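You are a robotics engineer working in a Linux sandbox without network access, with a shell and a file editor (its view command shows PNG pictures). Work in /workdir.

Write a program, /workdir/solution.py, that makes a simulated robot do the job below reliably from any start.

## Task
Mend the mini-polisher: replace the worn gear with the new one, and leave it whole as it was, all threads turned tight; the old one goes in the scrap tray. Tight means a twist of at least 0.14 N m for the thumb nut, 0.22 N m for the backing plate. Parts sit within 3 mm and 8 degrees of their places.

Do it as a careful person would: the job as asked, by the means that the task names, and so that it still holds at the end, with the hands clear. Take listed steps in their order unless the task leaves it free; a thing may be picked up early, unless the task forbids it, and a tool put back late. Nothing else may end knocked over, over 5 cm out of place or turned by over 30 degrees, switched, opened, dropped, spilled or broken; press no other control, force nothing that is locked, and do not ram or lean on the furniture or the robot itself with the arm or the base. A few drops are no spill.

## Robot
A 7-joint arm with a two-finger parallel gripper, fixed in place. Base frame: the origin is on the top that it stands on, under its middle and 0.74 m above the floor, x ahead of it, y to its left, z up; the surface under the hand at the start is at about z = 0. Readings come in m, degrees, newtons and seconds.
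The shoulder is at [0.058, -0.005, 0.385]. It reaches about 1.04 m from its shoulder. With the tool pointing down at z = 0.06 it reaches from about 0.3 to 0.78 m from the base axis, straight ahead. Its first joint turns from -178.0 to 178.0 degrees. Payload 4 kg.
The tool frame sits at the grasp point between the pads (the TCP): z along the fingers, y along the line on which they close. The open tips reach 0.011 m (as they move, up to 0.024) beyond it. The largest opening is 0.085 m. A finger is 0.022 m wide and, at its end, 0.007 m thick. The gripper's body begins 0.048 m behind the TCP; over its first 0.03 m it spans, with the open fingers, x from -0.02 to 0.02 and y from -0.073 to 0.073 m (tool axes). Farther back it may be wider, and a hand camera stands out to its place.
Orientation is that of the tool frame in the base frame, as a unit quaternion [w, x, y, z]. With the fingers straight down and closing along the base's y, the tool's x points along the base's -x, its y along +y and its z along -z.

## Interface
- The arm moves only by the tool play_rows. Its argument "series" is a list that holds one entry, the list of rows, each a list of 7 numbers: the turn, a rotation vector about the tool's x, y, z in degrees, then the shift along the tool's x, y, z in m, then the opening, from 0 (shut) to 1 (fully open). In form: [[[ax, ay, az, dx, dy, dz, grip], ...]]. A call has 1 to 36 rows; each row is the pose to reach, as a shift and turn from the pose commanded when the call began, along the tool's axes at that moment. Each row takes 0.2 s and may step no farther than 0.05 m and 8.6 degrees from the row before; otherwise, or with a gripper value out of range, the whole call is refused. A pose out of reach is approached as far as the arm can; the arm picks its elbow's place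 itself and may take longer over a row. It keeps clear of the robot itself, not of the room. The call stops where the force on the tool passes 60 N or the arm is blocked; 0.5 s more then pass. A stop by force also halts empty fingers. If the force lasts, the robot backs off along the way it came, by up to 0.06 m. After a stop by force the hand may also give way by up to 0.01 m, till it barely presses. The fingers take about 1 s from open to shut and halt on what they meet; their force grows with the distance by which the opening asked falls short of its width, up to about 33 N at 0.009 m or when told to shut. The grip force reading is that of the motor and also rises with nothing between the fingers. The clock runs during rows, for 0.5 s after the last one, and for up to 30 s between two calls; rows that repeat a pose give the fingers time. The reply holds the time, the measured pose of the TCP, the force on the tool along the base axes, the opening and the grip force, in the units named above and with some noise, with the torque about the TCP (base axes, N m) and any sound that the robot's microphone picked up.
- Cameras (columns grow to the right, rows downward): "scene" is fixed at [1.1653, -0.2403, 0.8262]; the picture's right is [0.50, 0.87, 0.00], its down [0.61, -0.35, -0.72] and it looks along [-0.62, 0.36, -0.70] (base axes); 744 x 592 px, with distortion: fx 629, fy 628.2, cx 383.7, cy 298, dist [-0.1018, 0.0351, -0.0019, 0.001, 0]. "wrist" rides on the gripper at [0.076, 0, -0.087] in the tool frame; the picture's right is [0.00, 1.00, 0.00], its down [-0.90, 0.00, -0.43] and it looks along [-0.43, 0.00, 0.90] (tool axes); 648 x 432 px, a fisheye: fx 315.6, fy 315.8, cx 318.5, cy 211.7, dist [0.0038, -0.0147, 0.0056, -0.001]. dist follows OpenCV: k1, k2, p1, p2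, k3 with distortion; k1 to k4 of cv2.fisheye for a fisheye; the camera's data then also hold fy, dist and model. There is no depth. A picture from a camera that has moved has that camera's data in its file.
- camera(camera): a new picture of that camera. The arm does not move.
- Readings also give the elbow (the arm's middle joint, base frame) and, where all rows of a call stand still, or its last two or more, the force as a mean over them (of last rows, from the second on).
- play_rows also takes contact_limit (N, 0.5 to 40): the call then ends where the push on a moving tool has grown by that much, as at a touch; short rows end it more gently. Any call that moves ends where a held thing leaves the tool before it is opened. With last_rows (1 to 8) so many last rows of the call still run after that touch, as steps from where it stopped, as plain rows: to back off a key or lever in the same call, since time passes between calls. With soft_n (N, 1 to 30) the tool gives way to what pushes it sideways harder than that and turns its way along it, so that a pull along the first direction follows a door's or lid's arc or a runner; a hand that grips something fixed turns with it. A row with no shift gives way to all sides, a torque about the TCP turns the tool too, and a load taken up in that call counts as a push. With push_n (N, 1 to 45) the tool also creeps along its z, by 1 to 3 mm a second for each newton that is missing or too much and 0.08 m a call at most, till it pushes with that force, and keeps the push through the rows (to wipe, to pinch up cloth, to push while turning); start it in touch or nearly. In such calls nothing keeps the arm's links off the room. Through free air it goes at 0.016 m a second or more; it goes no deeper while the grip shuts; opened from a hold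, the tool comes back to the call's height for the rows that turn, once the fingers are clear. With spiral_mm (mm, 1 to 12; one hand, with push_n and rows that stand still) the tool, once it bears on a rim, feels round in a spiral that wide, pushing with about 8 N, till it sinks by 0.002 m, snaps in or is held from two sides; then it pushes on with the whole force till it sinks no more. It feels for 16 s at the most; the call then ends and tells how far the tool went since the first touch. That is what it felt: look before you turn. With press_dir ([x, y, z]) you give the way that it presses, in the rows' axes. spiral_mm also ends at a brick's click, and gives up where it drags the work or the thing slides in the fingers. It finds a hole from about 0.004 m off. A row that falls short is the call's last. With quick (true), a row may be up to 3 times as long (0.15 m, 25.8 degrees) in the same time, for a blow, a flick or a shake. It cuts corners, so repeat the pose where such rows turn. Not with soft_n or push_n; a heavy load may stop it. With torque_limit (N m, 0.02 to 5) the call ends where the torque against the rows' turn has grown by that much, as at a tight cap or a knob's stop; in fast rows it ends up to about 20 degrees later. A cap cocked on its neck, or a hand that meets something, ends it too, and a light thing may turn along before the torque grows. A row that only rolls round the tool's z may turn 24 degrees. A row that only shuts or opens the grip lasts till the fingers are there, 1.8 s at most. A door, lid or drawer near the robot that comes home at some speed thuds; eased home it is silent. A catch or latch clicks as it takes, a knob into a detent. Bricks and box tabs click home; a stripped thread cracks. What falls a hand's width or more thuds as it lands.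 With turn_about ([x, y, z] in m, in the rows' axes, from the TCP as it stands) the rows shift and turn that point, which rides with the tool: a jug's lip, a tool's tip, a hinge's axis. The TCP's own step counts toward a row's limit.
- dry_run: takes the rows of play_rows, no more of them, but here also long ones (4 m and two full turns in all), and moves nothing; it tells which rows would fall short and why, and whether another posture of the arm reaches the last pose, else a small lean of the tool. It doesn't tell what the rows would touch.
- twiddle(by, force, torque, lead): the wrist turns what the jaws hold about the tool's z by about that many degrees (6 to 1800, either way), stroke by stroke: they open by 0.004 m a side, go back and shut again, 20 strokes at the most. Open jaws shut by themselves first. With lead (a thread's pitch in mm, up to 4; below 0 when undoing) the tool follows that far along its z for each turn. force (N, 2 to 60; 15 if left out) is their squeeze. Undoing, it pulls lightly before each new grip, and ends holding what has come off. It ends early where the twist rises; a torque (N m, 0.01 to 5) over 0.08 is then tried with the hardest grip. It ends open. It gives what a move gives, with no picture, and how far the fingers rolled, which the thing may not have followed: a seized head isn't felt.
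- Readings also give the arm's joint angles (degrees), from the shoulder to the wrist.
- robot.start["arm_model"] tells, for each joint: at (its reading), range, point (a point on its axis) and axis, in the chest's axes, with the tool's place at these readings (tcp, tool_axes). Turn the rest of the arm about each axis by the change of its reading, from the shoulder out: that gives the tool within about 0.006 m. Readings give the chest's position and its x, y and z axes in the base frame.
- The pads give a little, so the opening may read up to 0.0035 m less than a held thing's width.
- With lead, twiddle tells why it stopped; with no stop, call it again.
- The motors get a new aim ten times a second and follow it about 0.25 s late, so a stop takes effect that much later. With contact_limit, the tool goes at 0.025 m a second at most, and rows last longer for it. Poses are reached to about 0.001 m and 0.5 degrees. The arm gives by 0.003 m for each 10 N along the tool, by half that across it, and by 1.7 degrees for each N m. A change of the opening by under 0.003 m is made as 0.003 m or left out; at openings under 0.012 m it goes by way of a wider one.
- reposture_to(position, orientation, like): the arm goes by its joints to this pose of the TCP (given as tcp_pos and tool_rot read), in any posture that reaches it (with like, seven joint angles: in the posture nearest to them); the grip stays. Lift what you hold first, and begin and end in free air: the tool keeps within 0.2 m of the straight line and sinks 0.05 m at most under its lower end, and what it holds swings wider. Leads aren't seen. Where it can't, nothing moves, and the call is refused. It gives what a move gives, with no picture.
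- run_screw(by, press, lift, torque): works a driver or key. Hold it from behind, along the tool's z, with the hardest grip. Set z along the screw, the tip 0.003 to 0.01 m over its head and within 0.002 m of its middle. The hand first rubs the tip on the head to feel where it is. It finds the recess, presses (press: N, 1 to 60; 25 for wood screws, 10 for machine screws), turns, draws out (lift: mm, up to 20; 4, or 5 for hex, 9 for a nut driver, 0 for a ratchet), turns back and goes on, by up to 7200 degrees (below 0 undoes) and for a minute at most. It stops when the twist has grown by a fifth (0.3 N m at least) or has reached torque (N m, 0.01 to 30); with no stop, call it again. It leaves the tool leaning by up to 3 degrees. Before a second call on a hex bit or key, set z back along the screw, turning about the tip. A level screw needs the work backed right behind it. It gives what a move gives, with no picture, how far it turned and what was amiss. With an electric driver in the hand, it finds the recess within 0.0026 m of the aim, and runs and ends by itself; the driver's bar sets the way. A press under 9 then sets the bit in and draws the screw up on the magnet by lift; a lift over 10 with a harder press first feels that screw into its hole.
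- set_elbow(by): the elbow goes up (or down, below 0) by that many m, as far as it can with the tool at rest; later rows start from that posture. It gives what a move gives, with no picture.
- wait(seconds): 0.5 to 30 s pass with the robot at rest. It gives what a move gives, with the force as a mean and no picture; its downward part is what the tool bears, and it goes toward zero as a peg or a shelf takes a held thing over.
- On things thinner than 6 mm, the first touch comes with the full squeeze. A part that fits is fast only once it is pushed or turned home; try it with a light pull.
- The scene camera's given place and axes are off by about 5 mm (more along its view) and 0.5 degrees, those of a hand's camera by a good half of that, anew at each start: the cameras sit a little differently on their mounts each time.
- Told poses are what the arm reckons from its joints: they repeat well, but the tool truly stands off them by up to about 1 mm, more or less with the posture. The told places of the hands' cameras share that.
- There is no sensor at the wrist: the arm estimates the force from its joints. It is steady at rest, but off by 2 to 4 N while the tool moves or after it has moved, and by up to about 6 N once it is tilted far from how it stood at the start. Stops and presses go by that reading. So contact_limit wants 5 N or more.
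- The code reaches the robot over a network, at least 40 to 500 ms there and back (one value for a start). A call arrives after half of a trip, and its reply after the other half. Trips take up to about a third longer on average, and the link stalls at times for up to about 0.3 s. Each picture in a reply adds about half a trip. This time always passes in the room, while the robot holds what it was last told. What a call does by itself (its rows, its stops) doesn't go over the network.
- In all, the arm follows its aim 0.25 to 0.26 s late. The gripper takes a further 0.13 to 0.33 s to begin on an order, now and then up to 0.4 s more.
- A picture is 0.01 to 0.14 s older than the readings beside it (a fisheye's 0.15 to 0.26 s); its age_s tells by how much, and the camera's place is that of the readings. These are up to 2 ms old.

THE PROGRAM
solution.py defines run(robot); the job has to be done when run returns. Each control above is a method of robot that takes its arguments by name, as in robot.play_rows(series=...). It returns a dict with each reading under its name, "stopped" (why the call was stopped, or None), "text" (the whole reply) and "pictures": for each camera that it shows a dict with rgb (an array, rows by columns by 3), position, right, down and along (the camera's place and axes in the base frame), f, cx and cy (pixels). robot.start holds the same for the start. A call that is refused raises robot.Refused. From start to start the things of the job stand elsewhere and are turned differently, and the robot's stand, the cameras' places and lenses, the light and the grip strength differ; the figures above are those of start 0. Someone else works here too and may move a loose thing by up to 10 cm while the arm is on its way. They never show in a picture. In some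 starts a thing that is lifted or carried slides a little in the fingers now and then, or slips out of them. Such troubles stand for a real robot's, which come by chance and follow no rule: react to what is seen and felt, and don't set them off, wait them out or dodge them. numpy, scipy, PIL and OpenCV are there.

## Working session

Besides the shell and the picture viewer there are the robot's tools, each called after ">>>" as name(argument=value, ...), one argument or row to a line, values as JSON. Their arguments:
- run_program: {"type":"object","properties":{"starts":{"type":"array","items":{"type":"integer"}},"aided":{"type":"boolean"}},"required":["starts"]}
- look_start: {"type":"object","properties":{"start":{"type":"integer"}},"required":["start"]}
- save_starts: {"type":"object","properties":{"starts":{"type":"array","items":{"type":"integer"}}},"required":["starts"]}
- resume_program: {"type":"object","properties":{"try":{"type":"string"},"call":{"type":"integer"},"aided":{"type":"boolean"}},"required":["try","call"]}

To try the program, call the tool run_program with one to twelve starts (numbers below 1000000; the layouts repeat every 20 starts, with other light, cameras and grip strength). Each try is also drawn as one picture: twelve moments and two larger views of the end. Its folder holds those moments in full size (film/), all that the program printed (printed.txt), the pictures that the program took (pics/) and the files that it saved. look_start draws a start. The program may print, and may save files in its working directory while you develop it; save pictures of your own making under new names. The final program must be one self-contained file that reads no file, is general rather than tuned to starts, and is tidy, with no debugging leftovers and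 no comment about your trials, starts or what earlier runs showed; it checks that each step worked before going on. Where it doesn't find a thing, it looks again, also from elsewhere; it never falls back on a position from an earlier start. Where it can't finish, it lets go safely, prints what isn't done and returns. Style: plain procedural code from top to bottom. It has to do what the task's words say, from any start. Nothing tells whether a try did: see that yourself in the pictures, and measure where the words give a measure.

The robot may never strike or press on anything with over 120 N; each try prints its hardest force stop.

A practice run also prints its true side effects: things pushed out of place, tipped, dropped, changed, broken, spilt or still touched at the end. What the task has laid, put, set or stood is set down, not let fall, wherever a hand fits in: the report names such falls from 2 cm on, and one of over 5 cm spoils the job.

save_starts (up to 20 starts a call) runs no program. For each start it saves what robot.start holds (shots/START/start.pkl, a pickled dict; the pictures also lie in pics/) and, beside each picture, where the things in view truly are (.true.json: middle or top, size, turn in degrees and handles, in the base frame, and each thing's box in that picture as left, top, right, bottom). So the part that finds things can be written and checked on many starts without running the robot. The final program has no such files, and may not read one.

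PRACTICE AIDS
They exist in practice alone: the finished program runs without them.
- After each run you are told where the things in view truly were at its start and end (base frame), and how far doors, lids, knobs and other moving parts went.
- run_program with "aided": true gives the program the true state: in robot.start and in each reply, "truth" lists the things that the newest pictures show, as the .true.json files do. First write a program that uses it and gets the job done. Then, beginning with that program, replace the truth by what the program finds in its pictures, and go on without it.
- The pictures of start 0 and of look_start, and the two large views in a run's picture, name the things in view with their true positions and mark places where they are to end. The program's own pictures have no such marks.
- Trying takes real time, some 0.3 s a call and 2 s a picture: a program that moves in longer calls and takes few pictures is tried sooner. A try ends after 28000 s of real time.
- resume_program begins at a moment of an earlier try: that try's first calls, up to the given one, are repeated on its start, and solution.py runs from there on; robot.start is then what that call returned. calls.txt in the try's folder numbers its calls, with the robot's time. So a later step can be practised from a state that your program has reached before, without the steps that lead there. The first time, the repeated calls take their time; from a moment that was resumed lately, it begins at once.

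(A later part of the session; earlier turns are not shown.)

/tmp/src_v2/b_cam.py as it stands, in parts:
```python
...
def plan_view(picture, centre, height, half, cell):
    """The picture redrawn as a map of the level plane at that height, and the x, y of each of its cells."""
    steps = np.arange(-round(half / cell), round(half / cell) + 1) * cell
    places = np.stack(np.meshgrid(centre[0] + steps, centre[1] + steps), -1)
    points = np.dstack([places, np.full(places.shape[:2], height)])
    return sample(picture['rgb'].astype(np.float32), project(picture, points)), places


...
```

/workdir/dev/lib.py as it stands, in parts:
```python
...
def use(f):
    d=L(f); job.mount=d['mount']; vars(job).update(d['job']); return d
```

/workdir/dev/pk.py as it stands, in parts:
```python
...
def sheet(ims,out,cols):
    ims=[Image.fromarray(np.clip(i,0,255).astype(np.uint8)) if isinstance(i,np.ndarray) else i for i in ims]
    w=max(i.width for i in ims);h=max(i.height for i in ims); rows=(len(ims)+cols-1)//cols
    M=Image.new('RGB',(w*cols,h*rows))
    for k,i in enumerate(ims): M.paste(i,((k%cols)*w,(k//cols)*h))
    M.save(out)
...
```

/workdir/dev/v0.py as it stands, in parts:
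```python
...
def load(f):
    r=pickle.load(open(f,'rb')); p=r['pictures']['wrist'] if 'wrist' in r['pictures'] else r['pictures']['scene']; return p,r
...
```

```bash
cd /workdir && cat src/b_cam.py src/c_see.py src/c_slie.py
```

```text
# ---------------------------------------------------------------- cameras

def camera_pose(picture, mount=None):
    """Place and axes of the camera; those of the wrist camera are corrected by its measured mounting error."""
    place = np.array(picture['position'], float)
    axes = np.column_stack([picture['right'], picture['down'], picture['along']])
    if picture['model'] != 'fisheye':
        return place, axes
    mount = job.mount if mount is None else mount
    return place + axes @ mount[:3], axes @ Rotation.from_rotvec(mount[3:]).as_matrix()


def project(picture, points, mount=None):
    """Pixels of points that are given in the base frame."""
    place, axes = camera_pose(picture, mount)
    x, y, z = np.moveaxis((np.asarray(points, float) - place) @ axes, -1, 0)
    k = picture['dist']
    if picture['model'] == 'fisheye':
        off_axis = np.hypot(x, y)
        angle = np.arctan2(off_axis, z)
        scale = angle * np.polyval([k[3], k[2], k[1], k[0], 1], angle ** 2) / np.maximum(off_axis, 1e-9)
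        u, v = scale * x, scale * y
    else:
        x, y = x / np.maximum(z, 1e-3), y / np.maximum(z, 1e-3)
        r2 = np.minimum(x * x + y * y, 2.0)
        scale = np.polyval([k[4], k[1], k[0], 1], r2)
        u = x * scale + 2 * k[2] * x * y + k[3] * (r2 + 2 * x * x)
        v = y * scale + 2 * k[3] * x * y + k[2] * (r2 + 2 * y * y)
    return np.stack([picture['f'] * u + picture['cx'], picture['fy'] * v + picture['cy']], -1)


def sample(image, pixels):
    """Image values at a two-dimensional array of pixels; zero outside the image."""
    pixels = pixels.astype(np.float32)
    return cv2.remap(image, pixels[..., 0], pixels[..., 1], cv2.INTER_LINEAR)


def plan_view(picture, centre, height, half, cell):
    """The picture redrawn as a map of the level plane at that height, and the x, y of each of its cells."""
    steps = np.arange(-round(half / cell), round(half / cell) + 1) * cell
    places = np.stack(np.meshgrid(centre[0] + steps, centre[1] + steps), -1)
    points = np.dstack([places, np.full(places.shape[:2], height)])
    return sample(picture['rgb'].astype(np.float32), project(picture, points)), places


def ramp(value, low, high):
    return np.clip((value - low) / (high - low), 0, 1)


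def colour(image, name):
    """How surely each pixel has the named colour, from 0 to 1."""
    r, g, b = np.moveaxis(np.asarray(image, np.float32) + 6, -1, 0)
    if name == 'green':
        return ramp(g / np.maximum(r, b), 1.12, 1.3)
    if name == 'red':
        return ramp(r / np.maximum(g, b), 1.55, 1.9) * ramp(r, 70, 110)
    if name == 'brass':
        glare = 0.25 * ramp(g, 215, 250)
        return ramp(np.minimum(r, 1.15 * g) / b + glare, 1.2, 1.45) * ramp(g / r, 0.52, 0.62) * ramp(r, 45, 80)
    if name == 'blue':
        return ramp(b / r, 1.3, 1.6)
    if name == 'brown':
        return ramp(r / np.maximum(g, b), 1.15, 1.35) * ramp(g / r, 0.8, 0.7) * ramp(g, 110, 80)
    if name == 'dark':
        return ramp(np.maximum(np.maximum(r, g), b), 130, 95)
    if name == 'pale':
        dimmest = np.minimum(np.minimum(r, g), b)
        return ramp(np.maximum(np.maximum(r, g), b) / dimmest, 1.45, 1.25) * ramp(dimmest, 70, 110)
    raise ValueError(name)


def disc(radius, inner=-1.0):
    """A kernel that averages over a disc or ring; the radii are in cells."""
    steps = np.arange(-math.ceil(radius), math.ceil(radius) + 1)
    distance = np.hypot(*np.meshgrid(steps, steps))
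    kernel = np.clip(radius + 0.5 - distance, 0, 1) * np.clip(distance - inner + 0.5, 0, 1)
    return (kernel / kernel.sum()).astype(np.float32)


def peaks(score, count, spacing):
    """The indices of the highest separate peaks of a map."""
    score, found = score.copy(), []
    for _ in range(count):
        row, column = np.unravel_index(np.argmax(score), score.shape)
        found.append((row, column))
        cv2.circle(score, (int(column), int(row)), int(spacing), -1e3, -1)
    return found


def spot_polisher(picture):
    """Rough place of the spindle and heading of the tail: a green pad with a red body leading away from it."""
    cell = 3 * MM
    view, places = plan_view(picture, BASE_AXIS, 0.16, 0.95, cell)
    green = colour(view, 'green')
    score = cv2.filter2D(green, -1, disc(0.027 / cell)) - cv2.filter2D(green, -1, disc(0.062 / cell, 0.046 / cell))
    score = cv2.GaussianBlur(score, (0, 0), 1.5)
    red = colour(picture['rgb'], 'red')
    headings = np.arange(-180, 180, 2.0)
    along, across = (a.ravel() for a in np.meshgrid(np.linspace(0.08, 0.16, 9), np.linspace(-0.03, 0.03, 7)))
    best = (0.25, None)
    for peak in peaks(score, 4, 0.05 / cell):
        body = [places[peak] + np.outer(along, unit(h)) + np.outer(across, unit(h + 90)) for h in headings]
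        body = np.dstack([body, np.full((len(headings), len(along)), 0.06)])
        redness = sample(red, project(picture, body)).mean(1)
        redness = sum(np.roll(redness, shift) for shift in range(-3, 4)) / 7
        merit = score[peak] * redness.max()
        if merit > best[0] and score[peak] > 0.6:
            best = (merit, (places[peak], headings[redness.argmax()]))
    return best[1]


# ---------------------------------------------------------------- finding things in pictures

def circle_points(centre, radii, count=48):
    """Points on level circles about a centre, by radius and angle, and the outward direction for each angle."""
    angles = np.linspace(0, 2 * np.pi, count, endpoint=False)
    spokes = np.column_stack([np.cos(angles), np.sin(angles), np.zeros(count)])
    return np.asarray(centre) + np.multiply.outer(radii, spokes), spokes[:, :2]


def edge_grain(view):
    """The edges in a map as complex numbers: the angle is twice their direction, the size nears 1 for a clear edge."""
    smooth = cv2.GaussianBlur(np.sqrt(view), (0, 0), 0.8)
    slope = cv2.Sobel(smooth, -1, 1, 0) + 1j * cv2.Sobel(smooth, -1, 0, 1)
    grain = (slope ** 2).sum(2)
    return grain / (np.abs(grain) + 4)


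def roundness(view, radii, cell):
    """For each cell of a map, how well the edges around it run along circles of these radii, from -1 to 1."""
    grain, scores = edge_grain(view), []
    for radius in radii:
        ring = disc(radius / cell + 0.7, radius / cell - 0.7)
        steps = np.arange(len(ring)) - len(ring) // 2
        twice = 2 * np.arctan2(steps[:, None], steps)
        scores.append(cv2.filter2D(grain.real, -1, ring * np.cos(twice))
                      + cv2.filter2D(grain.imag, -1, ring * np.sin(twice)))
    return np.mean(scores, 0)


def fit_circles(picture, centre, radii):
    """Refine the centre of concentric level circles from their edges; also gives the share of edges that agree."""
    image = cv2.GaussianBlur(picture['rgb'].astype(np.float32), (0, 0), 0.5)
    centre, agreed = np.array(centre, float), 0.0
    for span in (1.6 * MM, 1.1 * MM, 0.9 * MM):
        offsets = np.linspace(-span, span, 25)
        rows, gaps, weights = [], [], []
        for index, radius in enumerate(radii):
            inner, spokes = circle_points(centre, radius + offsets - 0.4 * MM)
            outer, _ = circle_points(centre, radius + offsets + 0.4 * MM)
            contrast = np.linalg.norm(sample(image, project(picture, outer)) - sample(image, project(picture, inner)),
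                                      axis=2)
            best = contrast.argmax(0)
            rows.append(np.hstack([spokes, np.tile(np.eye(len(radii))[index], (len(spokes), 1))]))
            gaps.append(offsets[best])
            weights.append(ramp(contrast.max(0), 4, 30) * (best > 0) * (best < len(offsets) - 1))
        rows, gaps, weights = np.vstack(rows), np.concatenate(gaps), np.concatenate(weights)
        misfit = np.zeros(len(gaps))
        for _ in range(6):
            trust = weights / (1 + (misfit / (0.25 * MM)) ** 2)
            change = np.linalg.solve(rows.T * trust @ rows + 0.05 * np.eye(rows.shape[1]), rows.T * trust @ gaps)
            misfit = gaps - rows @ change
        centre[:2] += change[:2]
        agreed = float(np.mean((weights > 0.2) & (np.abs(misfit) < 0.4 * MM)))
    return centre, agreed


def find_upright(picture, part, near, within, foot=0.0, by_colour=True):
    """The places of upright parts of that kind within some distance of `near`, with scores, the likeliest first."""
    cell = 0.8 * MM
    top = foot + part.height
    view, places = plan_view(picture, near, top, within + 0.03, cell)
    score = roundness(view, part.edges, cell) * (np.linalg.norm(places - near, axis=2) <= within)
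    if by_colour:
        inner, outer, tint = part.face
        score *= cv2.filter2D(colour(view, tint), -1, disc(outer / cell, inner / cell - 0.5))
    found = []
    for peak in peaks(score, 3, 0.012 / cell):
        if score[peak] > 0.3:
            centre, agreed = fit_circles(picture, [*places[peak], top], part.edges)
            found.append(SimpleNamespace(place=centre[:2], score=float(score[peak]), agreed=agreed))
    return found


def find_ears(picture, place, foot, expected):
    """The direction of the cover's ear that is nearest to the expected one, from the holes in its ears, or None."""
    cell = 0.6 * MM
    view, _ = plan_view(picture, place, foot + EAR_HEIGHT, STUD_OFFSET + 0.012, cell)
    directions = expected + np.arange(-90, 90, 1.0)
    spokes = np.array([unit(direction) for direction in directions]) * STUD_OFFSET / cell
    score = sample(roundness(view, [4 * MM], cell), len(view) // 2 + np.stack([spokes, -spokes]))
    best = np.argmax(score.sum(0) + score.max(0))
    if score[:, best].max() < 0.55:
        return None
    side = 1 if score[0, best] >= score[1, best] else -1
    hole = [*(place + side * STUD_OFFSET * unit(directions[best])), foot + EAR_HEIGHT]
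    hole, _ = fit_circles(picture, hole, [4 * MM])
    return expected + wrap(bearing_of(side * (hole[:2] - place)) - expected)


def find_tray(picture):
    """The middle of the red scrap tray, or None."""
    cell = 3 * MM
    red = (colour(picture['rgb'], 'red') > 0.6).astype(np.uint8)
    body = [[*on_polisher(x, y), z] for x in np.linspace(0.03, 0.275, 6) for y in (-0.036, 0.036) for z in (0.02, 0.1)]
    cv2.fillConvexPoly(red, cv2.convexHull(project(picture, body).astype(np.int32)), 0)
    view, places = plan_view({**picture, 'rgb': red}, job.spindle, TRAY_RIM, 0.6, cell)
    count, labels = cv2.connectedComponents(cv2.morphologyEx((view > 0.5).astype(np.uint8), cv2.MORPH_OPEN,
                                                             np.ones((5, 5))))
    best = (0.5, None)
    for label in range(1, count):
        inside = places[labels == label].astype(np.float32)
        middle, sides, _ = cv2.minAreaRect(inside)
        sizes = np.array([len(inside) * cell ** 2, sides[0] * sides[1]]) / TRAY_AREA
        merit = np.minimum(sizes, 1 / np.maximum(sizes, 1e-6)).min()
        if merit > best[0] and min(sides) > 0.085:
            best = (merit, np.array(middle))
    return best[1]


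def bench_room(picture, centre, half):
    """A map of how far each place on the bench is from anything that is not bare top or mat, and its cells' x, y."""
    cell = 2 * MM
    view, places = plan_view(picture, centre, 0.0, half, cell)
    view = cv2.GaussianBlur(view, (0, 0), 0.9)
    edges = cv2.morphologyEx(np.log(view + 40), cv2.MORPH_GRADIENT, np.ones((3, 3))).max(2) > 0.11
    grey = (view.max(2) < 1.25 * view.min(2)) & (view.min(2) > 70)
    mat = (colour(view, 'blue') > 0.5) & (view[..., 2] > 55)
    bare = np.pad((grey | mat) & ~edges, 1).astype(np.uint8)
    return cv2.distanceTransform(bare, cv2.DIST_L2, 5)[1:-1, 1:-1] * cell, places


def stud_places(spindle, heading):
    return [spindle + side * STUD_OFFSET * unit(heading + 90) for side in (-1, 1)]


def fit_polisher(pictures, spindle, heading):
    """Fit the spindle's place, the polisher's heading and the camera's mounting error to the nuts in the pictures."""
    top = LEFT_NUT.seat + LEFT_NUT.height
    mount_spread = np.array([3 * MM] * 3 + [0.006] * 3)
    for within in (0.016, 0.005):
        sightings = []
        for picture in pictures:
            for index, stud in enumerate(stud_places(spindle, heading)):
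                for nut in find_upright(picture, LEFT_NUT, stud, within, LEFT_NUT.seat)[:1]:
                    if nut.score > 0.5 and nut.agreed > 0.6:
                        sightings.append((picture, index, project(picture, [*nut.place, top])))
        if len(sightings) < 6:
            return None

        def misfit(values):
            studs = stud_places(values[:2], values[2])
            pixels = [project(picture, [*studs[index], top], values[3:]) - seen for picture, index, seen in sightings]
            return np.concatenate([*pixels, 0.3 * values[3:] / mount_spread])

        fit = least_squares(misfit, [*spindle, heading, *job.mount], x_scale=[MM, MM, 1, *mount_spread],
                            loss='soft_l1', f_scale=0.7)
        spindle, heading, job.mount = fit.x[:2], fit.x[2], fit.x[3:]
        log('calib', len(sightings), fit.x[:3], fit.x[3:] * 1000, 'rms', float(np.sqrt(np.mean(fit.fun[:-6] ** 2))))  # DBG
    return (spindle, heading) if np.median(np.abs(fit.fun[:-6])) < 1.0 else None


# ---------------------------------------------------------------- finding parts that have fallen over

FINE_CELL = 0.8 * MM
FALSE_COLOURS = np.random.default_rng(1).uniform(0, 255, (20, 3)).astype(np.float32)


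def tilt_of(turn):
    return math.degrees(math.acos(np.clip(turn[2, 2], -1, 1)))


def surface_points(part, turn):
    """Points on the rims of a turned part, measured from its middle."""
    return (np.vstack([one.rims.reshape(-1, 3) for one in part.layers]) - [0, 0, part.height / 2]) @ turn.T


def resting_turns(part):
    """The ways in which a part can lie on a level top."""
    turns = []
    for tilt in part.rests:
        directions = range(0, 360, 20) if tilt % 180 else range(0, 180, 8) if part is COVER else [0]
        turns += [Rotation.from_euler('ZY', [direction, tilt], degrees=True).as_matrix() for direction in directions]
    return turns


def tints_of(part):
    return sorted({one.tint for one in part.layers if one.tint})


def evidence(part, picture, near, within):
    """The edges and the part's colours in a map of the bench around a place."""
    margin = round((part.span / 2 + 0.014) / FINE_CELL)
    view, places = plan_view(picture, near, part.height / 2, within + margin * FINE_CELL, FINE_CELL)
    grain = edge_grain(view)
    return SimpleNamespace(eye=camera_pose(picture)[0], near=near, margin=margin,
                           edges=np.dstack([grain.real, grain.imag]).astype(np.float32),
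                           tints=np.dstack([colour(view, tint) for tint in tints_of(part)]).astype(np.float32),
                           places=places[margin:-margin, margin:-margin])


def draw_part(part, turn, middle, seen):
    """The numbers of the part's faces as they would show in a map; odd for the sides of layers, even for their ends."""
    faces = np.zeros((2 * seen.margin + 1,) * 2, np.uint8)
    eye_level = (seen.eye - middle) @ turn[:, 2] + part.height / 2
    for index, one in sorted(enumerate(part.layers), key=lambda entry: -abs(entry[1].middle - eye_level)):
        rays = middle + (one.rims - [0, 0, part.height / 2]) @ turn.T - seen.eye
        cast = seen.eye[:2] + rays[..., :2] * (part.height / 2 - seen.eye[2]) / rays[..., 2:]
        corners = np.round(((cast - middle[:2]) / FINE_CELL + seen.margin) * 16).astype(np.int32)
        cv2.fillConvexPoly(faces, cv2.convexHull(corners.reshape(-1, 2)), 2 * index + 1, shift=4)
        cv2.fillConvexPoly(faces, corners[int(eye_level > one.middle)], 2 * index + 2, shift=4)
    return faces


def match_pose(part, turn, lift, views):
    """Where the part, turned like that and raised off the bench by `lift`, fits the maps best, and how well.
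    It may be hidden in one map out of four."""
    height, scores = lift - surface_points(part, turn)[:, 2].min(), []
    face_tints = [None] + [one.tint for one in part.layers for _ in range(2)]
    palette = np.array([[tint == face for tint in tints_of(part)] for face in face_tints], np.float32)
    unlike_bench = [tint in ('brass', 'green', 'brown') for tint in tints_of(part)]
    for seen in views:
        faces = draw_part(part, turn, np.array([*seen.near, height]), seen)
        outline = cv2.morphologyEx(faces, cv2.MORPH_GRADIENT, np.ones((3, 3))) > 0
        around = (cv2.dilate(faces, np.ones((13, 13))) > 0) & (cv2.dilate(faces, np.ones((5, 5))) == 0)
        grain = edge_grain(FALSE_COLOURS[faces]) * outline
        grain -= grain[outline].mean() * outline  # so that one straight edge cannot pass for a long shape
        grain /= np.sum(np.abs(grain) ** 2)
        tints = palette[faces] / palette[faces].sum() - np.multiply.outer(around / around.sum(), unlike_bench)
        edge_fit = cv2.matchTemplate(seen.edges, np.dstack([grain.real, grain.imag]).astype(np.float32), cv2.TM_CCORR)
        tint_fit = cv2.matchTemplate(seen.tints, tints.astype(np.float32), cv2.TM_CCORR)
        scores.append(edge_fit * np.maximum(tint_fit, 0))
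    score = np.sort(scores, 0)[len(views) // 4:].mean(0)
    best = np.unravel_index(np.argmax(score), score.shape)
    return SimpleNamespace(turn=turn, lift=lift, middle=np.array([*views[0].places[best], height]),
                           score=float(score[best]))


def score_of(pose):
    return pose.score


def spot_fallen(picture, part, near, within):
    """The likeliest poses of the part within some distance of `near`, whichever way up it lies."""
    tile, turns, found = 0.04, resting_turns(part), []
    steps = np.arange(-round(within / tile / 2), round(within / tile / 2) + 1) * 2 * tile
    for middle in (near + [x, y] for x in steps for y in steps if math.hypot(x, y) < within + tile / 2):
        seen = evidence(part, picture, middle, tile + 2 * MM)
        if seen.tints.sum() * FINE_CELL ** 2 > part.waist[0] * part.height / 3:
            found.append(max((match_pose(part, turn, 0.0, [seen]) for turn in turns), key=score_of))
    return sorted(found, key=score_of, reverse=True)


def fit_pose(pictures, part, near):
    """The pose of the part at about that place that agrees best with pictures from several sides."""
    views = [evidence(part, picture, near, 0.014) for picture in pictures]
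    rough = [match_pose(part, turn, lift, views) for turn in resting_turns(part) for lift in (0.0, 0.008)]
    fitted = []
    for pose in sorted(rough, key=score_of)[-4:]:
        views = [evidence(part, picture, pose.middle[:2], 0.006) for picture in pictures]
        pose = match_pose(part, pose.turn, pose.lift, views)
        for angle in (12, 12, 8, 8, 4, 4, 2):
            swings = Rotation.from_rotvec(angle * np.vstack([np.eye(3), -np.eye(3)]), degrees=True).as_matrix()
            tries = [(pose.turn @ swing, pose.lift) for swing in swings]
            tries += [(pose.turn, max(0.0, pose.lift + sense * angle * MM / 4)) for sense in (-1, 1)]
            pose = max([pose] + [match_pose(part, turn, lift, views) for turn, lift in tries], key=score_of)
        fitted.append(pose)
    return max(fitted, key=score_of)
```

```bash
cd /workdir && cat truth_list.txt | head -60; ls runs/038_start63 runs/038_start63/pics | head -60; cat dev/ev.py dev/r.sh dev/g.sh dev/build.py
```

```text
== 0 [0.4392, 0.1353, 0.3834] [0.0, -0.001, 1.0, 0.001] [-22.4, 25.0, -61.0, 92.7, 22.4, 75.6, 138.2] [ 1.1653 -0.2403  0.8262] [-0.0, -0.0, 0.3849]
    ('new gear', (0.313, 0.261, 0.011)) [0.051, 0.051, 0.022] 82.0 [0.0, 0.022] ['sb', 'wb']
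    ('gear cover', (0.49, 0.14, 0.087)) [0.058, 0.113, 0.024] 0.0 [0.075, 0.099] ['sb', 'wb']
    ('grease seal', (0.49, 0.14, 0.103)) [0.027, 0.027, 0.008] 0.0 [0.099, 0.107] ['sb', 'w']
    ('dust collar', (0.49, 0.14, 0.113)) [0.032, 0.032, 0.012] 0.0 [0.107, 0.119] ['sb', 'w']
    ('foam pad', (0.49, 0.14, 0.154)) [0.056, 0.056, 0.022] 0.0 [0.143, 0.165] ['sb', 'wb']
    ('thumb nut', (0.49, 0.094, 0.096)) [0.022, 0.022, 0.026] 0.0 [0.083, 0.109] ['sb', 'wb']
    ('thumb nut', (0.49, 0.186, 0.096)) [0.022, 0.022, 0.026] 0.0 [0.083, 0.109] ['sb', 'wb']
    ('backing plate', (0.49, 0.14, 0.13)) [0.05, 0.05, 0.023] 0.0 [0.119, 0.142] ['sb', 'w']
    ('scrap tray', (0.855, 0.21, 0.004)) [0.124, 0.104] 0.0 None ['s', 'w']
    ('leaflet', (0.586, 0.409, 0.133)) [0.42, 0.193, 0.265] 2.0 [0.0, 0.265] ['sb', 'wb']
== 1 [0.5227, 0.167, 0.4017] [0.0, 0.0, 1.0, 0.0] [-4.6, 31.6, -43.1, 72.9, 21.1, 83.3, 143.5] [1.0635 0.0583 0.8706] [-0.0, 0.0002, 0.3848]
    ('new gear', (0.584, 0.441, 0.011)) [0.051, 0.051, 0.022] -116.0 [0.0, 0.022] ['sb', 'wb']
    ('gear cover', (0.39, 0.24, 0.087)) [0.058, 0.113, 0.024] 0.0 [0.075, 0.099] ['sb', 'wb']
    ('grease seal', (0.39, 0.24, 0.103)) [0.027, 0.027, 0.008] 0.0 [0.099, 0.107] ['sb', 'w']
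    ('dust collar', (0.39, 0.24, 0.113)) [0.032, 0.032, 0.012] 0.0 [0.107, 0.119] ['sb', 'w']
    ('foam pad', (0.39, 0.24, 0.154)) [0.056, 0.056, 0.022] 0.0 [0.143, 0.165] ['sb', 'wb']
    ('thumb nut', (0.39, 0.194, 0.096)) [0.022, 0.022, 0.026] 0.0 [0.083, 0.109] ['sb', 'wb']
    ('thumb nut', (0.39, 0.286, 0.096)) [0.022, 0.022, 0.026] 0.0 [0.083, 0.109] ['sb', 'wb']
    ('backing plate', (0.39, 0.24, 0.13)) [0.05, 0.05, 0.023] 0.0 [0.119, 0.142] ['sb', 'w']
    ('scrap tray', (0.755, 0.31, 0.004)) [0.124, 0.104] 0.0 None ['s', 'w']
== 2 [0.4569, 0.2946, 0.4001] [0.0, -0.001, 1.0, 0.0] [29.8, 26.5, -10.9, 73.6, 4.9, 80.3, 139.6] [ 1.5135 -0.1198  0.8325] [0.0002, -0.0, 0.385]
    ('new gear', (0.361, 0.396, 0.011)) [0.051, 0.051, 0.022] -33.0 [0.0, 0.022] ['sb', 'wb']
    ('gear cover', (0.39, 0.29, 0.087)) [0.058, 0.113, 0.024] 0.0 [0.075, 0.099] ['sb', 'wb']
    ('grease seal', (0.39, 0.29, 0.103)) [0.027, 0.027, 0.008] 0.0 [0.099, 0.107] ['sb', 'w']
    ('dust collar', (0.39, 0.29, 0.113)) [0.032, 0.032, 0.012] 0.0 [0.107, 0.119] ['sb', 'w']
    ('foam pad', (0.39, 0.29, 0.154)) [0.056, 0.056, 0.022] 0.0 [0.143, 0.165] ['sb', 'wb']
    ('thumb nut', (0.39, 0.244, 0.096)) [0.022, 0.022, 0.026] 0.0 [0.083, 0.109] ['sb', 'wb']
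    ('thumb nut', (0.39, 0.336, 0.096)) [0.022, 0.022, 0.026] 0.0 [0.083, 0.109] ['sb', 'wb']
    ('backing plate', (0.39, 0.29, 0.13)) [0.05, 0.05, 0.023] 0.0 [0.119, 0.142] ['sb', 'w']
    ('scrap tray', (0.755, 0.36, 0.004)) [0.124, 0.104] 0.0 None ['s', 'w']
    ('leaflet', (0.374, 0.561, 0.133)) [0.42, 0.193, 0.265] 4.0 [0.0, 0.265] ['sb', 'wb']
== 3 [0.2537, 0.3832, 0.4386] [0.0, 0.0, 1.0, 0.0] [59.9, 16.4, -4.3, 81.1, 1.2, 82.6, 115.9] [ 1.233  -0.2412  0.8677] [-0.0001, 0.0, 0.3849]
    ('new gear', (0.309, -0.028, 0.011)) [0.051, 0.051, 0.022] -80.0 [0.0, 0.022] ['sb', 'wb']
    ('gear cover', (0.49, 0.19, 0.087)) [0.058, 0.113, 0.024] 0.0 [0.075, 0.099] ['sb', 'wb']
    ('grease seal', (0.49, 0.19, 0.103)) [0.027, 0.027, 0.008] 0.0 [0.099, 0.107] ['sb', 'w']
    ('dust collar', (0.49, 0.19, 0.113)) [0.032, 0.032, 0.012] 0.0 [0.107, 0.119] ['sb', 'w']
    ('foam pad', (0.49, 0.19, 0.154)) [0.056, 0.056, 0.022] 0.0 [0.143, 0.165] ['sb', 'w']
    ('thumb nut', (0.49, 0.144, 0.096)) [0.022, 0.022, 0.026] 0.0 [0.083, 0.109] ['sb', 'w']
    ('thumb nut', (0.49, 0.236, 0.096)) [0.022, 0.022, 0.026] 0.0 [0.083, 0.109] ['sb', 'wb']
    ('backing plate', (0.49, 0.19, 0.13)) [0.05, 0.05, 0.023] 0.0 [0.119, 0.142] ['sb', 'w']
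    ('scrap tray', (0.855, 0.26, 0.004)) [0.124, 0.104] 0.0 None ['s', 'w']
    ('leaflet', (0.487, 0.485, 0.133)) [0.42, 0.193, 0.265] 3.0 [0.0, 0.265] ['sb', 'wb']
== 4 [0.4931, 0.0913, 0.376] [0.0, 0.0, 1.0, 0.001] [-20.4, 27.6, -49.7, 86.5, 21.3, 75.8, 148.7] [ 1.0206 -0.3768  0.9273] [0.0, 0.0, 0.3847]
    ('new gear', (0.389, -0.019, 0.011)) [0.051, 0.051, 0.022] -38.0 [0.0, 0.022] ['sb', 'wb']
    ('gear cover', (0.49, 0.09, 0.087)) [0.058, 0.113, 0.024] 0.0 [0.075, 0.099] ['sb', 'wb']
    ('grease seal', (0.49, 0.09, 0.103)) [0.027, 0.027, 0.008] 0.0 [0.099, 0.107] ['sb', 'w']
    ('dust collar', (0.49, 0.09, 0.113)) [0.032, 0.032, 0.012] 0.0 [0.107, 0.119] ['sb', 'w']
    ('foam pad', (0.49, 0.09, 0.154)) [0.056, 0.056, 0.022] 0.0 [0.143, 0.165] ['sb', 'wb']
    ('thumb nut', (0.49, 0.044, 0.096)) [0.022, 0.022, 0.026] 0.0 [0.083, 0.109] ['sb', 'wb']
    ('thumb nut', (0.49, 0.136, 0.096)) [0.022, 0.022, 0.026] 0.0 [0.083, 0.109] ['sb', 'wb']
    ('backing plate', (0.49, 0.09, 0.13)) [0.05, 0.05, 0.023] 0.0 [0.119, 0.142] ['sb', 'w']
    ('scrap tray', (0.855, 0.16, 0.004)) [0.124, 0.104] 0.0 None ['s', 'w']
    ('leaflet', (0.493, 0.351, 0.133)) [0.42, 0.193, 0.265] 0.0 [0.0, 0.265] ['sb', 'wb']
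== 5 [0.4506, -0.2622, 0.4034] [0.002, -0.001, 1.0, 0.0] [-16.1, 23.5, 27.7, 79.3, -11.0, 79.7, -136.1] [-0.3347 -1.2271  0.6777] [-0.0002, -0.0001, 0.3847]
    ('new gear', (0.076, -0.263, 0.011)) [0.051, 0.051, 0.022] -5.0 [0.0, 0.022] ['sb', 'wb']
    ('gear cover', (0.19, -0.49, 0.087)) [0.058, 0.113, 0.024] -90.0 [0.075, 0.099] ['sb', 'wb']
    ('grease seal', (0.19, -0.49, 0.103)) [0.027, 0.027, 0.008] -90.0 [0.099, 0.107] ['sb', 'wb']
    ('dust collar', (0.19, -0.49, 0.113)) [0.032, 0.032, 0.012] -90.0 [0.107, 0.119] ['sb', 'wb']
    ('foam pad', (0.19, -0.49, 0.154)) [0.056, 0.056, 0.022] -90.0 [0.143, 0.165] ['sb', 'wb']
runs/038_start63:
0004_locate_polisher.pkl
0007_survey.pkl
0011_survey.pkl
0015_survey.pkl
0019_survey.pkl
0024_look_at.pkl
0027_look_at.pkl
0030_look_at.pkl
0032_survey.pkl
0036_look_at.pkl
0039_look_at.pkl
0042_look_at.pkl
0046_look_at.pkl
0061_look_at.pkl
0067_grip_upright.pkl
0080_look_at.pkl
0109_look_at.pkl
0125_look_at.pkl
0149_look_at.pkl
0197_look_at.pkl
0245_look_at.pkl
0260_look_at.pkl
0265_grip_upright.pkl
0279_look_at.pkl
0306_look_at.pkl
0315_scrap.pkl
0318_scrap.pkl
0325_lies_in_tray.pkl
0329_look_at.pkl
0334_grip_upright.pkl
0339_see_in_hand.pkl
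0344_see_in_hand.pkl
0356_look_at.pkl
0361_grip_upright.pkl
0366_see_in_hand.pkl
0371_see_in_hand.pkl
0398_look_at.pkl
0403_grip_upright.pkl
0408_see_in_hand.pkl
0414_see_in_hand.pkl
0425_look_at.pkl
0429_look_at.pkl
0434_grip_upright.pkl
0439_see_in_hand.pkl
0445_see_in_hand.pkl
0457_look_at.pkl
0463_grip_upright.pkl
0468_see_in_hand.pkl
0473_see_in_hand.pkl
0520_look_at.pkl
0526_grip_upright.pkl
0531_see_in_hand.pkl
0537_see_in_hand.pkl
0588_look_at.pkl
0593_grip_upright.pkl
0598_see_in_hand.pkl
0603_see_in_hand.pkl
0626_look_at.pkl
0631_grip_upright.pkl
import sys,re,glob
for d in sorted(glob.glob(sys.argv[1]+'*'),key=lambda s:int(s.split('start')[1])):
    L=open(d+'/log.txt').read().split('\n'); out=[]; step=''
    for i,l in enumerate(L):
        if l.startswith('====='): step=l[6:]
        if l.startswith('SLIPPED'):
            c=next(x for x in L[i::-1] if x.startswith('#')); m=re.match(r'(#\d+) (\S+) t (\S+) p (\[.*?\])',c)
            T=next((x.strip() for x in L[i:] if x.startswith('   T')),'')
            out.append(f'  SLIP {step}: {m.groups() if m else c} {"LEFT" if "left the" in c else ""} -> {T[:75]}')
        elif l.startswith('NOT ON'): out.append('  NOTON '+step+' '+' '.join(re.sub(r'.*hold \[.*?\]','',x) for x in L[i-14:i] if x.startswith(('in hand','ears')))[:170])
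        elif l.startswith('lowered') and not re.search(r' 0 \S+$',l): out.append('  '+l)
        elif l.startswith(('RIGHT','POSE','LOST')): out.append('  '+l[:150])
    print(d); print('\n'.join(out[:int(sys.argv[2]) if len(sys.argv)>2 else 9]))
#!/bin/bash
grep -E "^(=====|FLUNG|SLIP|POSE|RIGHT|TROUBLE|plan|refused)|force passed|out of reach" $1/log.txt | cut -c1-${2:-130} | uniq
#!/bin/bash
grep -E "^(in hand|lowered|NOT|plan|=====|SLIP|park|in tray|feel|foot|centred|ears|turned)|thud|crack|left the tool" $1/log.txt | cut -c1-${2:-150}
import sys, glob, re
final = len(sys.argv) > 1 and sys.argv[1] == 'final'
names = sorted(glob.glob('/workdir/src/[a-z]_*.py'))
text = ''
for n in names:
    text += open(n).read()
    if n.endswith('a_parts.py') and not final: text += open('/workdir/src/dbg.py').read()
if final:
    text = ''.join(l for l in text.splitlines(True) if not l.rstrip().endswith('# DBG'))
    text = text.replace('Refused as refusal:', 'Refused:')
for extra in sys.argv[1:]:
    if extra.endswith('.py'): text += '\n\n' + open(extra).read()
compile(text, 'solution.py', 'exec')
open('/workdir/solution.py', 'w').write(text)
print(len(text.splitlines()), 'lines')
```

```bash
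cd /workdir && python3 - <<'E'
import json,glob
f=sorted(glob.glob('shots/0/pics/*.true.json')+glob.glob('shots/0/*.true.json'))
print(f)
for x in f[:1]:
    print(json.dumps(json.load(open(x)),indent=0)[:5000].replace('\n',' '))
E
grep -n "cover" runs/038_start63/printed.txt | cut -c1-220 | head -60
```

```text
['shots/0/pics/000_scene.true.json', 'shots/0/pics/000_wrist.true.json']
{ "time_s": 0.0, "things": [ { "name": "new gear", "centre": [ 0.313, 0.261, 0.011 ], "size": [ 0.051, 0.051, 0.022 ], "yaw": 82.0, "tilt": 0, "foot_top_z": [ 0.0, 0.022 ], "box": [ 375, 242, 400, 259 ] }, { "name": "gear cover", "centre": [ 0.49, 0.14, 0.087 ], "size": [ 0.058, 0.113, 0.024 ], "yaw": 0.0, "tilt": 0, "foot_top_z": [ 0.075, 0.099 ], "box": [ 347, 285, 408, 315 ] }, { "name": "grease seal", "centre": [ 0.49, 0.14, 0.103 ], "size": [ 0.027, 0.027, 0.008 ], "yaw": 0.0, "tilt": 0, "foot_top_z": [ 0.099, 0.107 ], "box": [ 371, 290, 385, 295 ] }, { "name": "dust collar", "centre": [ 0.49, 0.14, 0.113 ], "size": [ 0.032, 0.032, 0.012 ], "yaw": 0.0, "tilt": 0, "foot_top_z": [ 0.107, 0.119 ], "box": [ 369, 282, 387, 293 ] }, { "name": "foam pad", "centre": [ 0.49, 0.14, 0.154 ], "size": [ 0.056, 0.056, 0.022 ], "yaw": 0.0, "tilt": 0, "foot_top_z": [ 0.143, 0.165 ], "box": [ 361, 251, 395, 281 ] }, { "name": "thumb nut", "centre": [ 0.49, 0.094, 0.096 ], "size": [ 0.022, 0.022, 0.026 ], "yaw": 0.0, "tilt": 0, "foot_top_z": [ 0.083, 0.109 ], "box": [ 348, 290, 361, 309 ] }, { "name": "thumb nut", "centre": [ 0.49, 0.186, 0.096 ], "size": [ 0.022, 0.022, 0.026 ], "yaw": 0.0, "tilt": 0, "foot_top_z": [ 0.083, 0.109 ], "box": [ 395, 273, 408, 290 ] }, { "name": "backing plate", "centre": [ 0.49, 0.14, 0.13 ], "size": [ 0.05, 0.05, 0.023 ], "yaw": 0.0, "tilt": 0, "foot_top_z": [ 0.119, 0.142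 ], "box": [ 363, 273, 393, 286 ] }, { "name": "scrap tray", "top": [ 0.855, 0.21, 0.004 ], "size": [ 0.124, 0.104 ], "yaw": 0.0 }, { "name": "leaflet", "centre": [ 0.586, 0.409, 0.133 ], "size": [ 0.42, 0.193, 0.265 ], "yaw": 2.0, "tilt": 0, "foot_top_z": [ 0.0, 0.265 ], "box": [ 422, 127, 684, 411 ] } ] }
```

```bash
cd /workdir && cat dev/lib.py | head -50; cat dev/pk.py | head -40; grep -n -E "=====|cover|ears" runs/038_start63/log.txt | cut -c1-200 | sed -n 1,70p
```

```text
import sys, pickle, time, glob; sys.path.insert(0,'/workdir/dev')
exec(''.join(open(n).read() for n in sorted(glob.glob('/workdir/src/[a-z]_*.py'))))
np.set_printoptions(precision=4,suppress=True,linewidth=170)
def log(*a): print(*[np.round(x, 4) if isinstance(x, (np.ndarray, float, np.floating)) else x for x in a])
def truth(*a): pass
job.mount=np.zeros(6); job.places={}; job.hold=None
from pk import sheet
def L(f): return pickle.load(open(f,'rb'))
def use(f):
    d=L(f); job.mount=d['mount']; vars(job).update(d['job']); return d
import sys, pickle, glob, numpy as np
from PIL import Image, ImageDraw
def pmont(files, out, cols=3, crop=None, scale=1):
    ims=[]
    for f in files:
        im=Image.fromarray(pickle.load(open(f,'rb'))['picture']['rgb'])
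        if crop: im=im.crop(crop)
        if scale!=1: im=im.resize((int(im.width*scale),int(im.height*scale)),Image.LANCZOS)
        ImageDraw.Draw(im).text((3,3),f[-34:],fill=(255,0,255)); ims.append(im)
    sheet(ims,out,cols)
def sheet(ims,out,cols):
    ims=[Image.fromarray(np.clip(i,0,255).astype(np.uint8)) if isinstance(i,np.ndarray) else i for i in ims]
    w=max(i.width for i in ims);h=max(i.height for i in ims); rows=(len(ims)+cols-1)//cols
    M=Image.new('RGB',(w*cols,h*rows))
    for k,i in enumerate(ims): M.paste(i,((k%cols)*w,(k//cols)*h))
    M.save(out)
if __name__=='__main__':
    import argparse
    ap=argparse.ArgumentParser(); ap.add_argument('out'); ap.add_argument('files',nargs='+'); ap.add_argument('-c',type=int,default=3); ap.add_argument('-s',type=float,default=1); ap.add_argument('--crop')
    a=ap.parse_args(); pmont(a.files,a.out,a.c,tuple(map(int,a.crop.split(','))) if a.crop else None,a.s)
1:===== find the polisher, the new gear and the scrap tray
56:===== take off the foam pad
100:===== take off the backing plate
130:===== take off the dust collar
147:===== take off the grease seal
172:===== take off the right thumb nut
221:===== take off the left thumb nut
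270:===== take off the gear cover
276:park gear cover [ 0.5319 -0.0792] 0.0301
280:SLIPPED gear cover
285:feel gear cover -4.7597
289:   T gear cover [0.521, 0.065, 0.012] yaw 102.0 tilt 0 [0.0, 0.024]
290:spot gear cover [([0.5222, 0.0655], 0.93, 0.54)]
293:plan gear cover 11.6035 0 18.3333
297:   T gear cover [0.521, 0.065, 0.012] yaw 102.0 tilt 0 [0.0, 0.024]
298:spot gear cover [([0.5212, 0.0643], 0.95, 0.86)]
303:park gear cover [ 0.5319 -0.0792] 0.0301
314:===== take off the ball bearing
342:===== take off the worn gear
363:===== fit the new gear
401:===== fit the ball bearing
454:===== fit the gear cover
458:   T gear cover [0.532, -0.078, 0.012] yaw 87.0 tilt 0 [0.0, 0.024]
459:spot gear cover [([0.5329, -0.0783], 0.93, 0.8)]
462:plan gear cover -3.286 0 2.8231
466:   T gear cover [0.532, -0.078, 0.012] yaw 87.0 tilt 0 [0.0, 0.024]
467:spot gear cover [([0.532, -0.0793], 0.95, 0.98)]
473:   T gear cover [0.532, -0.079, 0.012] yaw 87.0 tilt 0 [0.0, 0.024]
474:in hand gear cover hold [ 0.1399 -0.     34.9   ] [([-0.28, 0.13], 0.79, 0.79)]
475:ears -3.3476 -3.3223
481:   T gear cover [0.49, 0.19, 0.15] yaw 177.0 tilt 0 [0.138, 0.162]
482:in hand gear cover hold [ 0.1399 -0.     34.9   ] [([-0.57, 0.74], 0.68, 0.57)]
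483:ears 86.8417 90.0
484:NOT ON gear cover
485:park gear cover [ 0.4239 -0.1252] 0.0301
499:   T gear cover [0.424, -0.125, 0.012] yaw 57.0 tilt 0 [0.0, 0.024]
500:spot gear cover [([0.4247, -0.1247], 0.94, 0.78)]
503:plan gear cover -32.6774 0 3.3103
507:   T gear cover [0.424, -0.125, 0.012] yaw 57.0 tilt 0 [0.0, 0.024]
508:spot gear cover [([0.4237, -0.1252], 0.93, 0.9)]
514:   T gear cover [0.424, -0.125, 0.012] yaw 57.0 tilt 0 [0.0, 0.024]
515:in hand gear cover hold [ 0.3098  0.     34.2   ] [([-0.15, 0.23], 0.74, 0.79)]
516:ears -32.621 -32.9924
522:   T gear cover [0.491, 0.19, 0.149] yaw -179.0 tilt 0 [0.137, 0.162]
523:in hand gear cover hold [ 0.3098  0.     34.2   ] [([-0.37, 0.85], 0.71, 0.53)]
524:ears 90.3245 90.4864
527:lowered gear cover 0 0.1
534:feel gear cover -0.0597
535:foot gear cover -0.0597
536:===== fit the left thumb nut
621:===== fit the right thumb nut
714:===== fit the grease seal
764:===== fit the dust collar
825:===== fit the backing plate
886:===== fit the foam pad
979:   T gear cover [0.491, 0.19, 0.087] yaw -180.0 tilt 0 [0.075, 0.099]
```

```bash
cd /workdir && python3 - <<'E'
import sys; sys.path.insert(0,'dev')
from lib import *
ims=[]
for f,c in (('0260_look_at',(0.521,0.065)),('0265_grip_upright',(0.521,0.065)),('0398_look_at',(0.532,-0.079)),('0403_grip_upright',(0.532,-0.079)),('0425_look_at',(0.424,-0.125)),('0434_grip_upright',(0.424,-0.125))):
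    d=use(f'runs/038_start63/pics/{f}.pkl')
    v,_=plan_view(d['picture'],np.array(c),0.01,0.075,0.0003)
    ims.append(v[::-1])
sheet(ims,'/tmp/cov.png',3)
E
sed -n 270,313p runs/038_start63/log.txt | cut -c1-220
```

```text
===== take off the gear cover
#246 move<travel<take_off t 499.4 p [0.4909, 0.1896, 0.1699] a -89.7 F [0.0, -0.9, -0.4] Tz -0.12 w 0.0516 gf 0.0 J [56, 53, -73] 
#247 move<take_off<remove t 501.2 p [0.491, 0.1909, 0.1276] a -89.7 F [1.0, 1.5, -0.4] Tz 0.12 w 0.0516 gf 0.0 J [54, 50, -70] 
#248 move<descend<take_off t 502.9 p [0.4905, 0.1903, 0.1092] a -89.7 F [-0.7, 0.6, -1.1] Tz 0.16 w 0.0516 gf 0.0 J [53, 48, -69] 
#249 jaws<grip<take_off t 504.9 p [0.4906, 0.1904, 0.1097] a -89.7 F [-0.37, 0.37, -1.32] Tz 0.15 w 0.042 gf 41.5 J [53, 48, -69] 
#250 move<take_off<remove t 507.2 p [0.4906, 0.1901, 0.18] a -89.7 F [0.2, -0.1, -0.3] Tz -0.28 w 0.042 gf 41.6 J [57, 54, -74] 
park gear cover [ 0.5319 -0.0792] 0.0301
#251 roll<travel<set_down t 509.7 p [0.4901, 0.1911, 0.1788] a -0.3 F [-0.8, -1.1, -3.6] Tz -0.03 w 0.042 gf 41.7 J [16, -13, -34] 
#252 move<travel<set_down t 511.5 p [0.5233, -0.0265, 0.1787] a 0.1 F [-0.3, 0.6, -0.2] Tz 0.03 w 0.0133 gf 0.9 J [-12, -14, -7] stopped in row 6: the held thing left the tool; the commanded pose is now the measured one
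    | heard: thud
SLIPPED gear cover
#253 jaws<remove t 513.4 p [0.5233, -0.027, 0.1786] a 0.2 F [0.61, 0.71, 0.34] Tz -0.04 w 0.0519 gf 0.0 J [-12, -14, -7] 
#254 move<travel<feel_on_post t 516.0 p [0.4912, 0.1895, 0.169] a 0.3 F [0.1, 0.1, -0.6] Tz -0.09 w 0.0139 gf 0.1 J [16, -11, -32] 
#255 move<feel_on_post<remove t 517.3 p [0.4908, 0.1907, 0.1845] a 0.3 F [0.51, 0.7, -0.62] Tz -0.18 w 0.0139 gf 0.1 J [16, -11, -32] 
#256 move<descend<feel_on_post t 521.4 p [0.4908, 0.1903, 0.1186] a 0.3 F [0.6, -0.3, -0.3] Tz 0.15 w 0.0139 gf 0.0 J [18, -9, -33] 
feel gear cover -4.7597
#257 move<travel<look_at t 522.7 p [0.49, 0.1901, 0.2012] a 0.3 F [-0.4, 0.0, -1.7] Tz -0.2 w 0.0139 gf 0.1 J [16, -12, -32] 
#258 move<travel<look_at t 524.6 p [0.4931, -0.0275, 0.2001] a 0.3 F [-1.0, -1.7, -2.0] Tz -0.1 w 0.0139 gf 0.0 J [-13, -12, -5] 
#260 PIC 0260_look_at wrist
   T gear cover [0.521, 0.065, 0.012] yaw 102.0 tilt 0 [0.0, 0.024]
spot gear cover [([0.5222, 0.0655], 0.93, 0.54)]
rivals []
dry [ 0.5222  0.0655  0.0343 11.6035  0.    ] every row is in reach
plan gear cover 11.6035 0 18.3333
#262 move<travel<grip_upright t 528.5 p [0.5233, 0.0652, 0.1696] a 11.4 F [0.7, 0.0, 1.3] Tz -0.13 w 0.0563 gf 0.1 J [-1, -13, -8] 
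#263 move<grip_upright<pick_up t 529.8 p [0.5222, 0.0651, 0.0745] a 11.4 F [0.4, -0.4, -0.8] Tz -0.07 w 0.0563 gf 0.1 J [1, -10, -11] 
#265 PIC 0265_grip_upright wrist
   T gear cover [0.521, 0.065, 0.012] yaw 102.0 tilt 0 [0.0, 0.024]
spot gear cover [([0.5212, 0.0643], 0.95, 0.86)]
rivals []
#266 move<grip_upright<pick_up t 532.2 p [0.5217, 0.0635, 0.053] a 11.4 F [-0.5, 0.4, -1.9] Tz 0.07 w 0.0563 gf 0.1 J [2, -9, -11] 
#267 move<descend<grip_upright t 533.9 p [0.5213, 0.0635, 0.0349] a 11.4 F [1.1, -1.6, -1.2] Tz 0.04 w 0.0563 gf 0.0 J [2, -9, -12] 
#268 jaws<grip<grip_upright t 536.6 p [0.5212, 0.0638, 0.0351] a 11.8 F [1.23, -1.05, -1.67] Tz 0.04 w 0.042 gf 41.5 J [2, -9, -11] 
park gear cover [ 0.5319 -0.0792] 0.0301
#269 move<travel<set_down t 538.3 p [0.5207, 0.0643, 0.1802] a 11.8 F [1.0, 0.2, -2.2] Tz -0.03 w 0.042 gf 42.2 J [-2, -14, -7] 
#270 move<travel<set_down t 540.6 p [0.5316, -0.0791, 0.1804] a 0.1 F [0.3, 0.4, -1.8] Tz -0.05 w 0.042 gf 41.5 J [-18, -13, 0] 
#271 move<set_down<park t 541.9 p [0.5321, -0.0788, 0.0662] a 0.1 F [0.9, -0.7, -1.4] Tz -0.07 w 0.042 gf 41.5 J [-15, -9, -3] 
#272 move<descend<set_down t 545.1 p [0.5319, -0.0788, 0.0347] a 0.1 F [-0.1, -1.1, 0.6] Tz 0.03 w 0.042 gf 40.9 J [-14, -8, -3] stopped in row 13: the force on the tool changed by as much as was asked; the commanded pos
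#273 jaws<let_go<set_down t 547.2 p [0.5317, -0.0786, 0.0339] a 0.1 F [-0.28, -0.87, 0.43] Tz 0.09 w 0.0519 gf 0.1 J [-14, -8, -3] 
#274 move<set_down<park t 548.1 p [0.5315, -0.079, 0.0743] a -0.0 F [0.5, -0.1, -0.7] Tz -0.15 w 0.0519 gf 0.0 J [-15, -9, -2] 
#275 move<travel<look_at t 550.2 p [0.5318, -0.0785, 0.2798] a 0.1 F [0.2, -1.2, -0.7] Tz -0.1 w 0.0519 gf 0.0 J [-18, -14, 2] 
#276 roll<travel<look_at t 552.2 p [0.5318, -0.0786, 0.2797] a -89.7 F [-0.7, -1.0, -1.4] Tz -0.06 w 0.0519 gf 0.1 J [25, 58, -49] 
#277 move<travel<look_at t 553.3 p [0.5723, -0.0486, 0.2791] a -89.6 F [0.7, 1.0, -1.9] Tz -0.11 w 0.0519 gf 0.0 J [25, 56, -55] 
#279 PIC 0279_look_at wristTraceback (most recent call last):
  File "<stdin>", line 5, in <module>
  File "/workdir/dev/lib.py", line 10, in use
    d=L(f); job.mount=d['mount']; vars(job).update(d['job']); return d
  File "/workdir/dev/lib.py", line 8, in L
    def L(f): return pickle.load(open(f,'rb'))
                                 ~~~~^^^^^^^^
FileNotFoundError: [Errno 2] No such file or directory: 'runs/038_start63/pics/0260_look_at.pkl'
```

View /tmp/cov.png

```text
The path /tmp/cov.png does not exist. Please provide a valid path.
```

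```bash
cd /workdir && python3 - <<'E'
import sys; sys.path.insert(0,'dev')
from lib import *
ims=[]
for f,c in (('0260_look_at',(0.521,0.065)),('0265_grip_upright',(0.521,0.065)),('0398_look_at',(0.532,-0.079)),('0403_grip_upright',(0.532,-0.079)),('0429_look_at',(0.424,-0.125)),('0434_grip_upright',(0.424,-0.125))):
    d=use(f'runs/038_start63/{f}.pkl')
    v,_=plan_view(d['picture'],np.array(c),0.01,0.075,0.0003)
    ims.append(v[::-1])
sheet(ims,'/tmp/cov.png',3)
E
```

```text
(no output)
```

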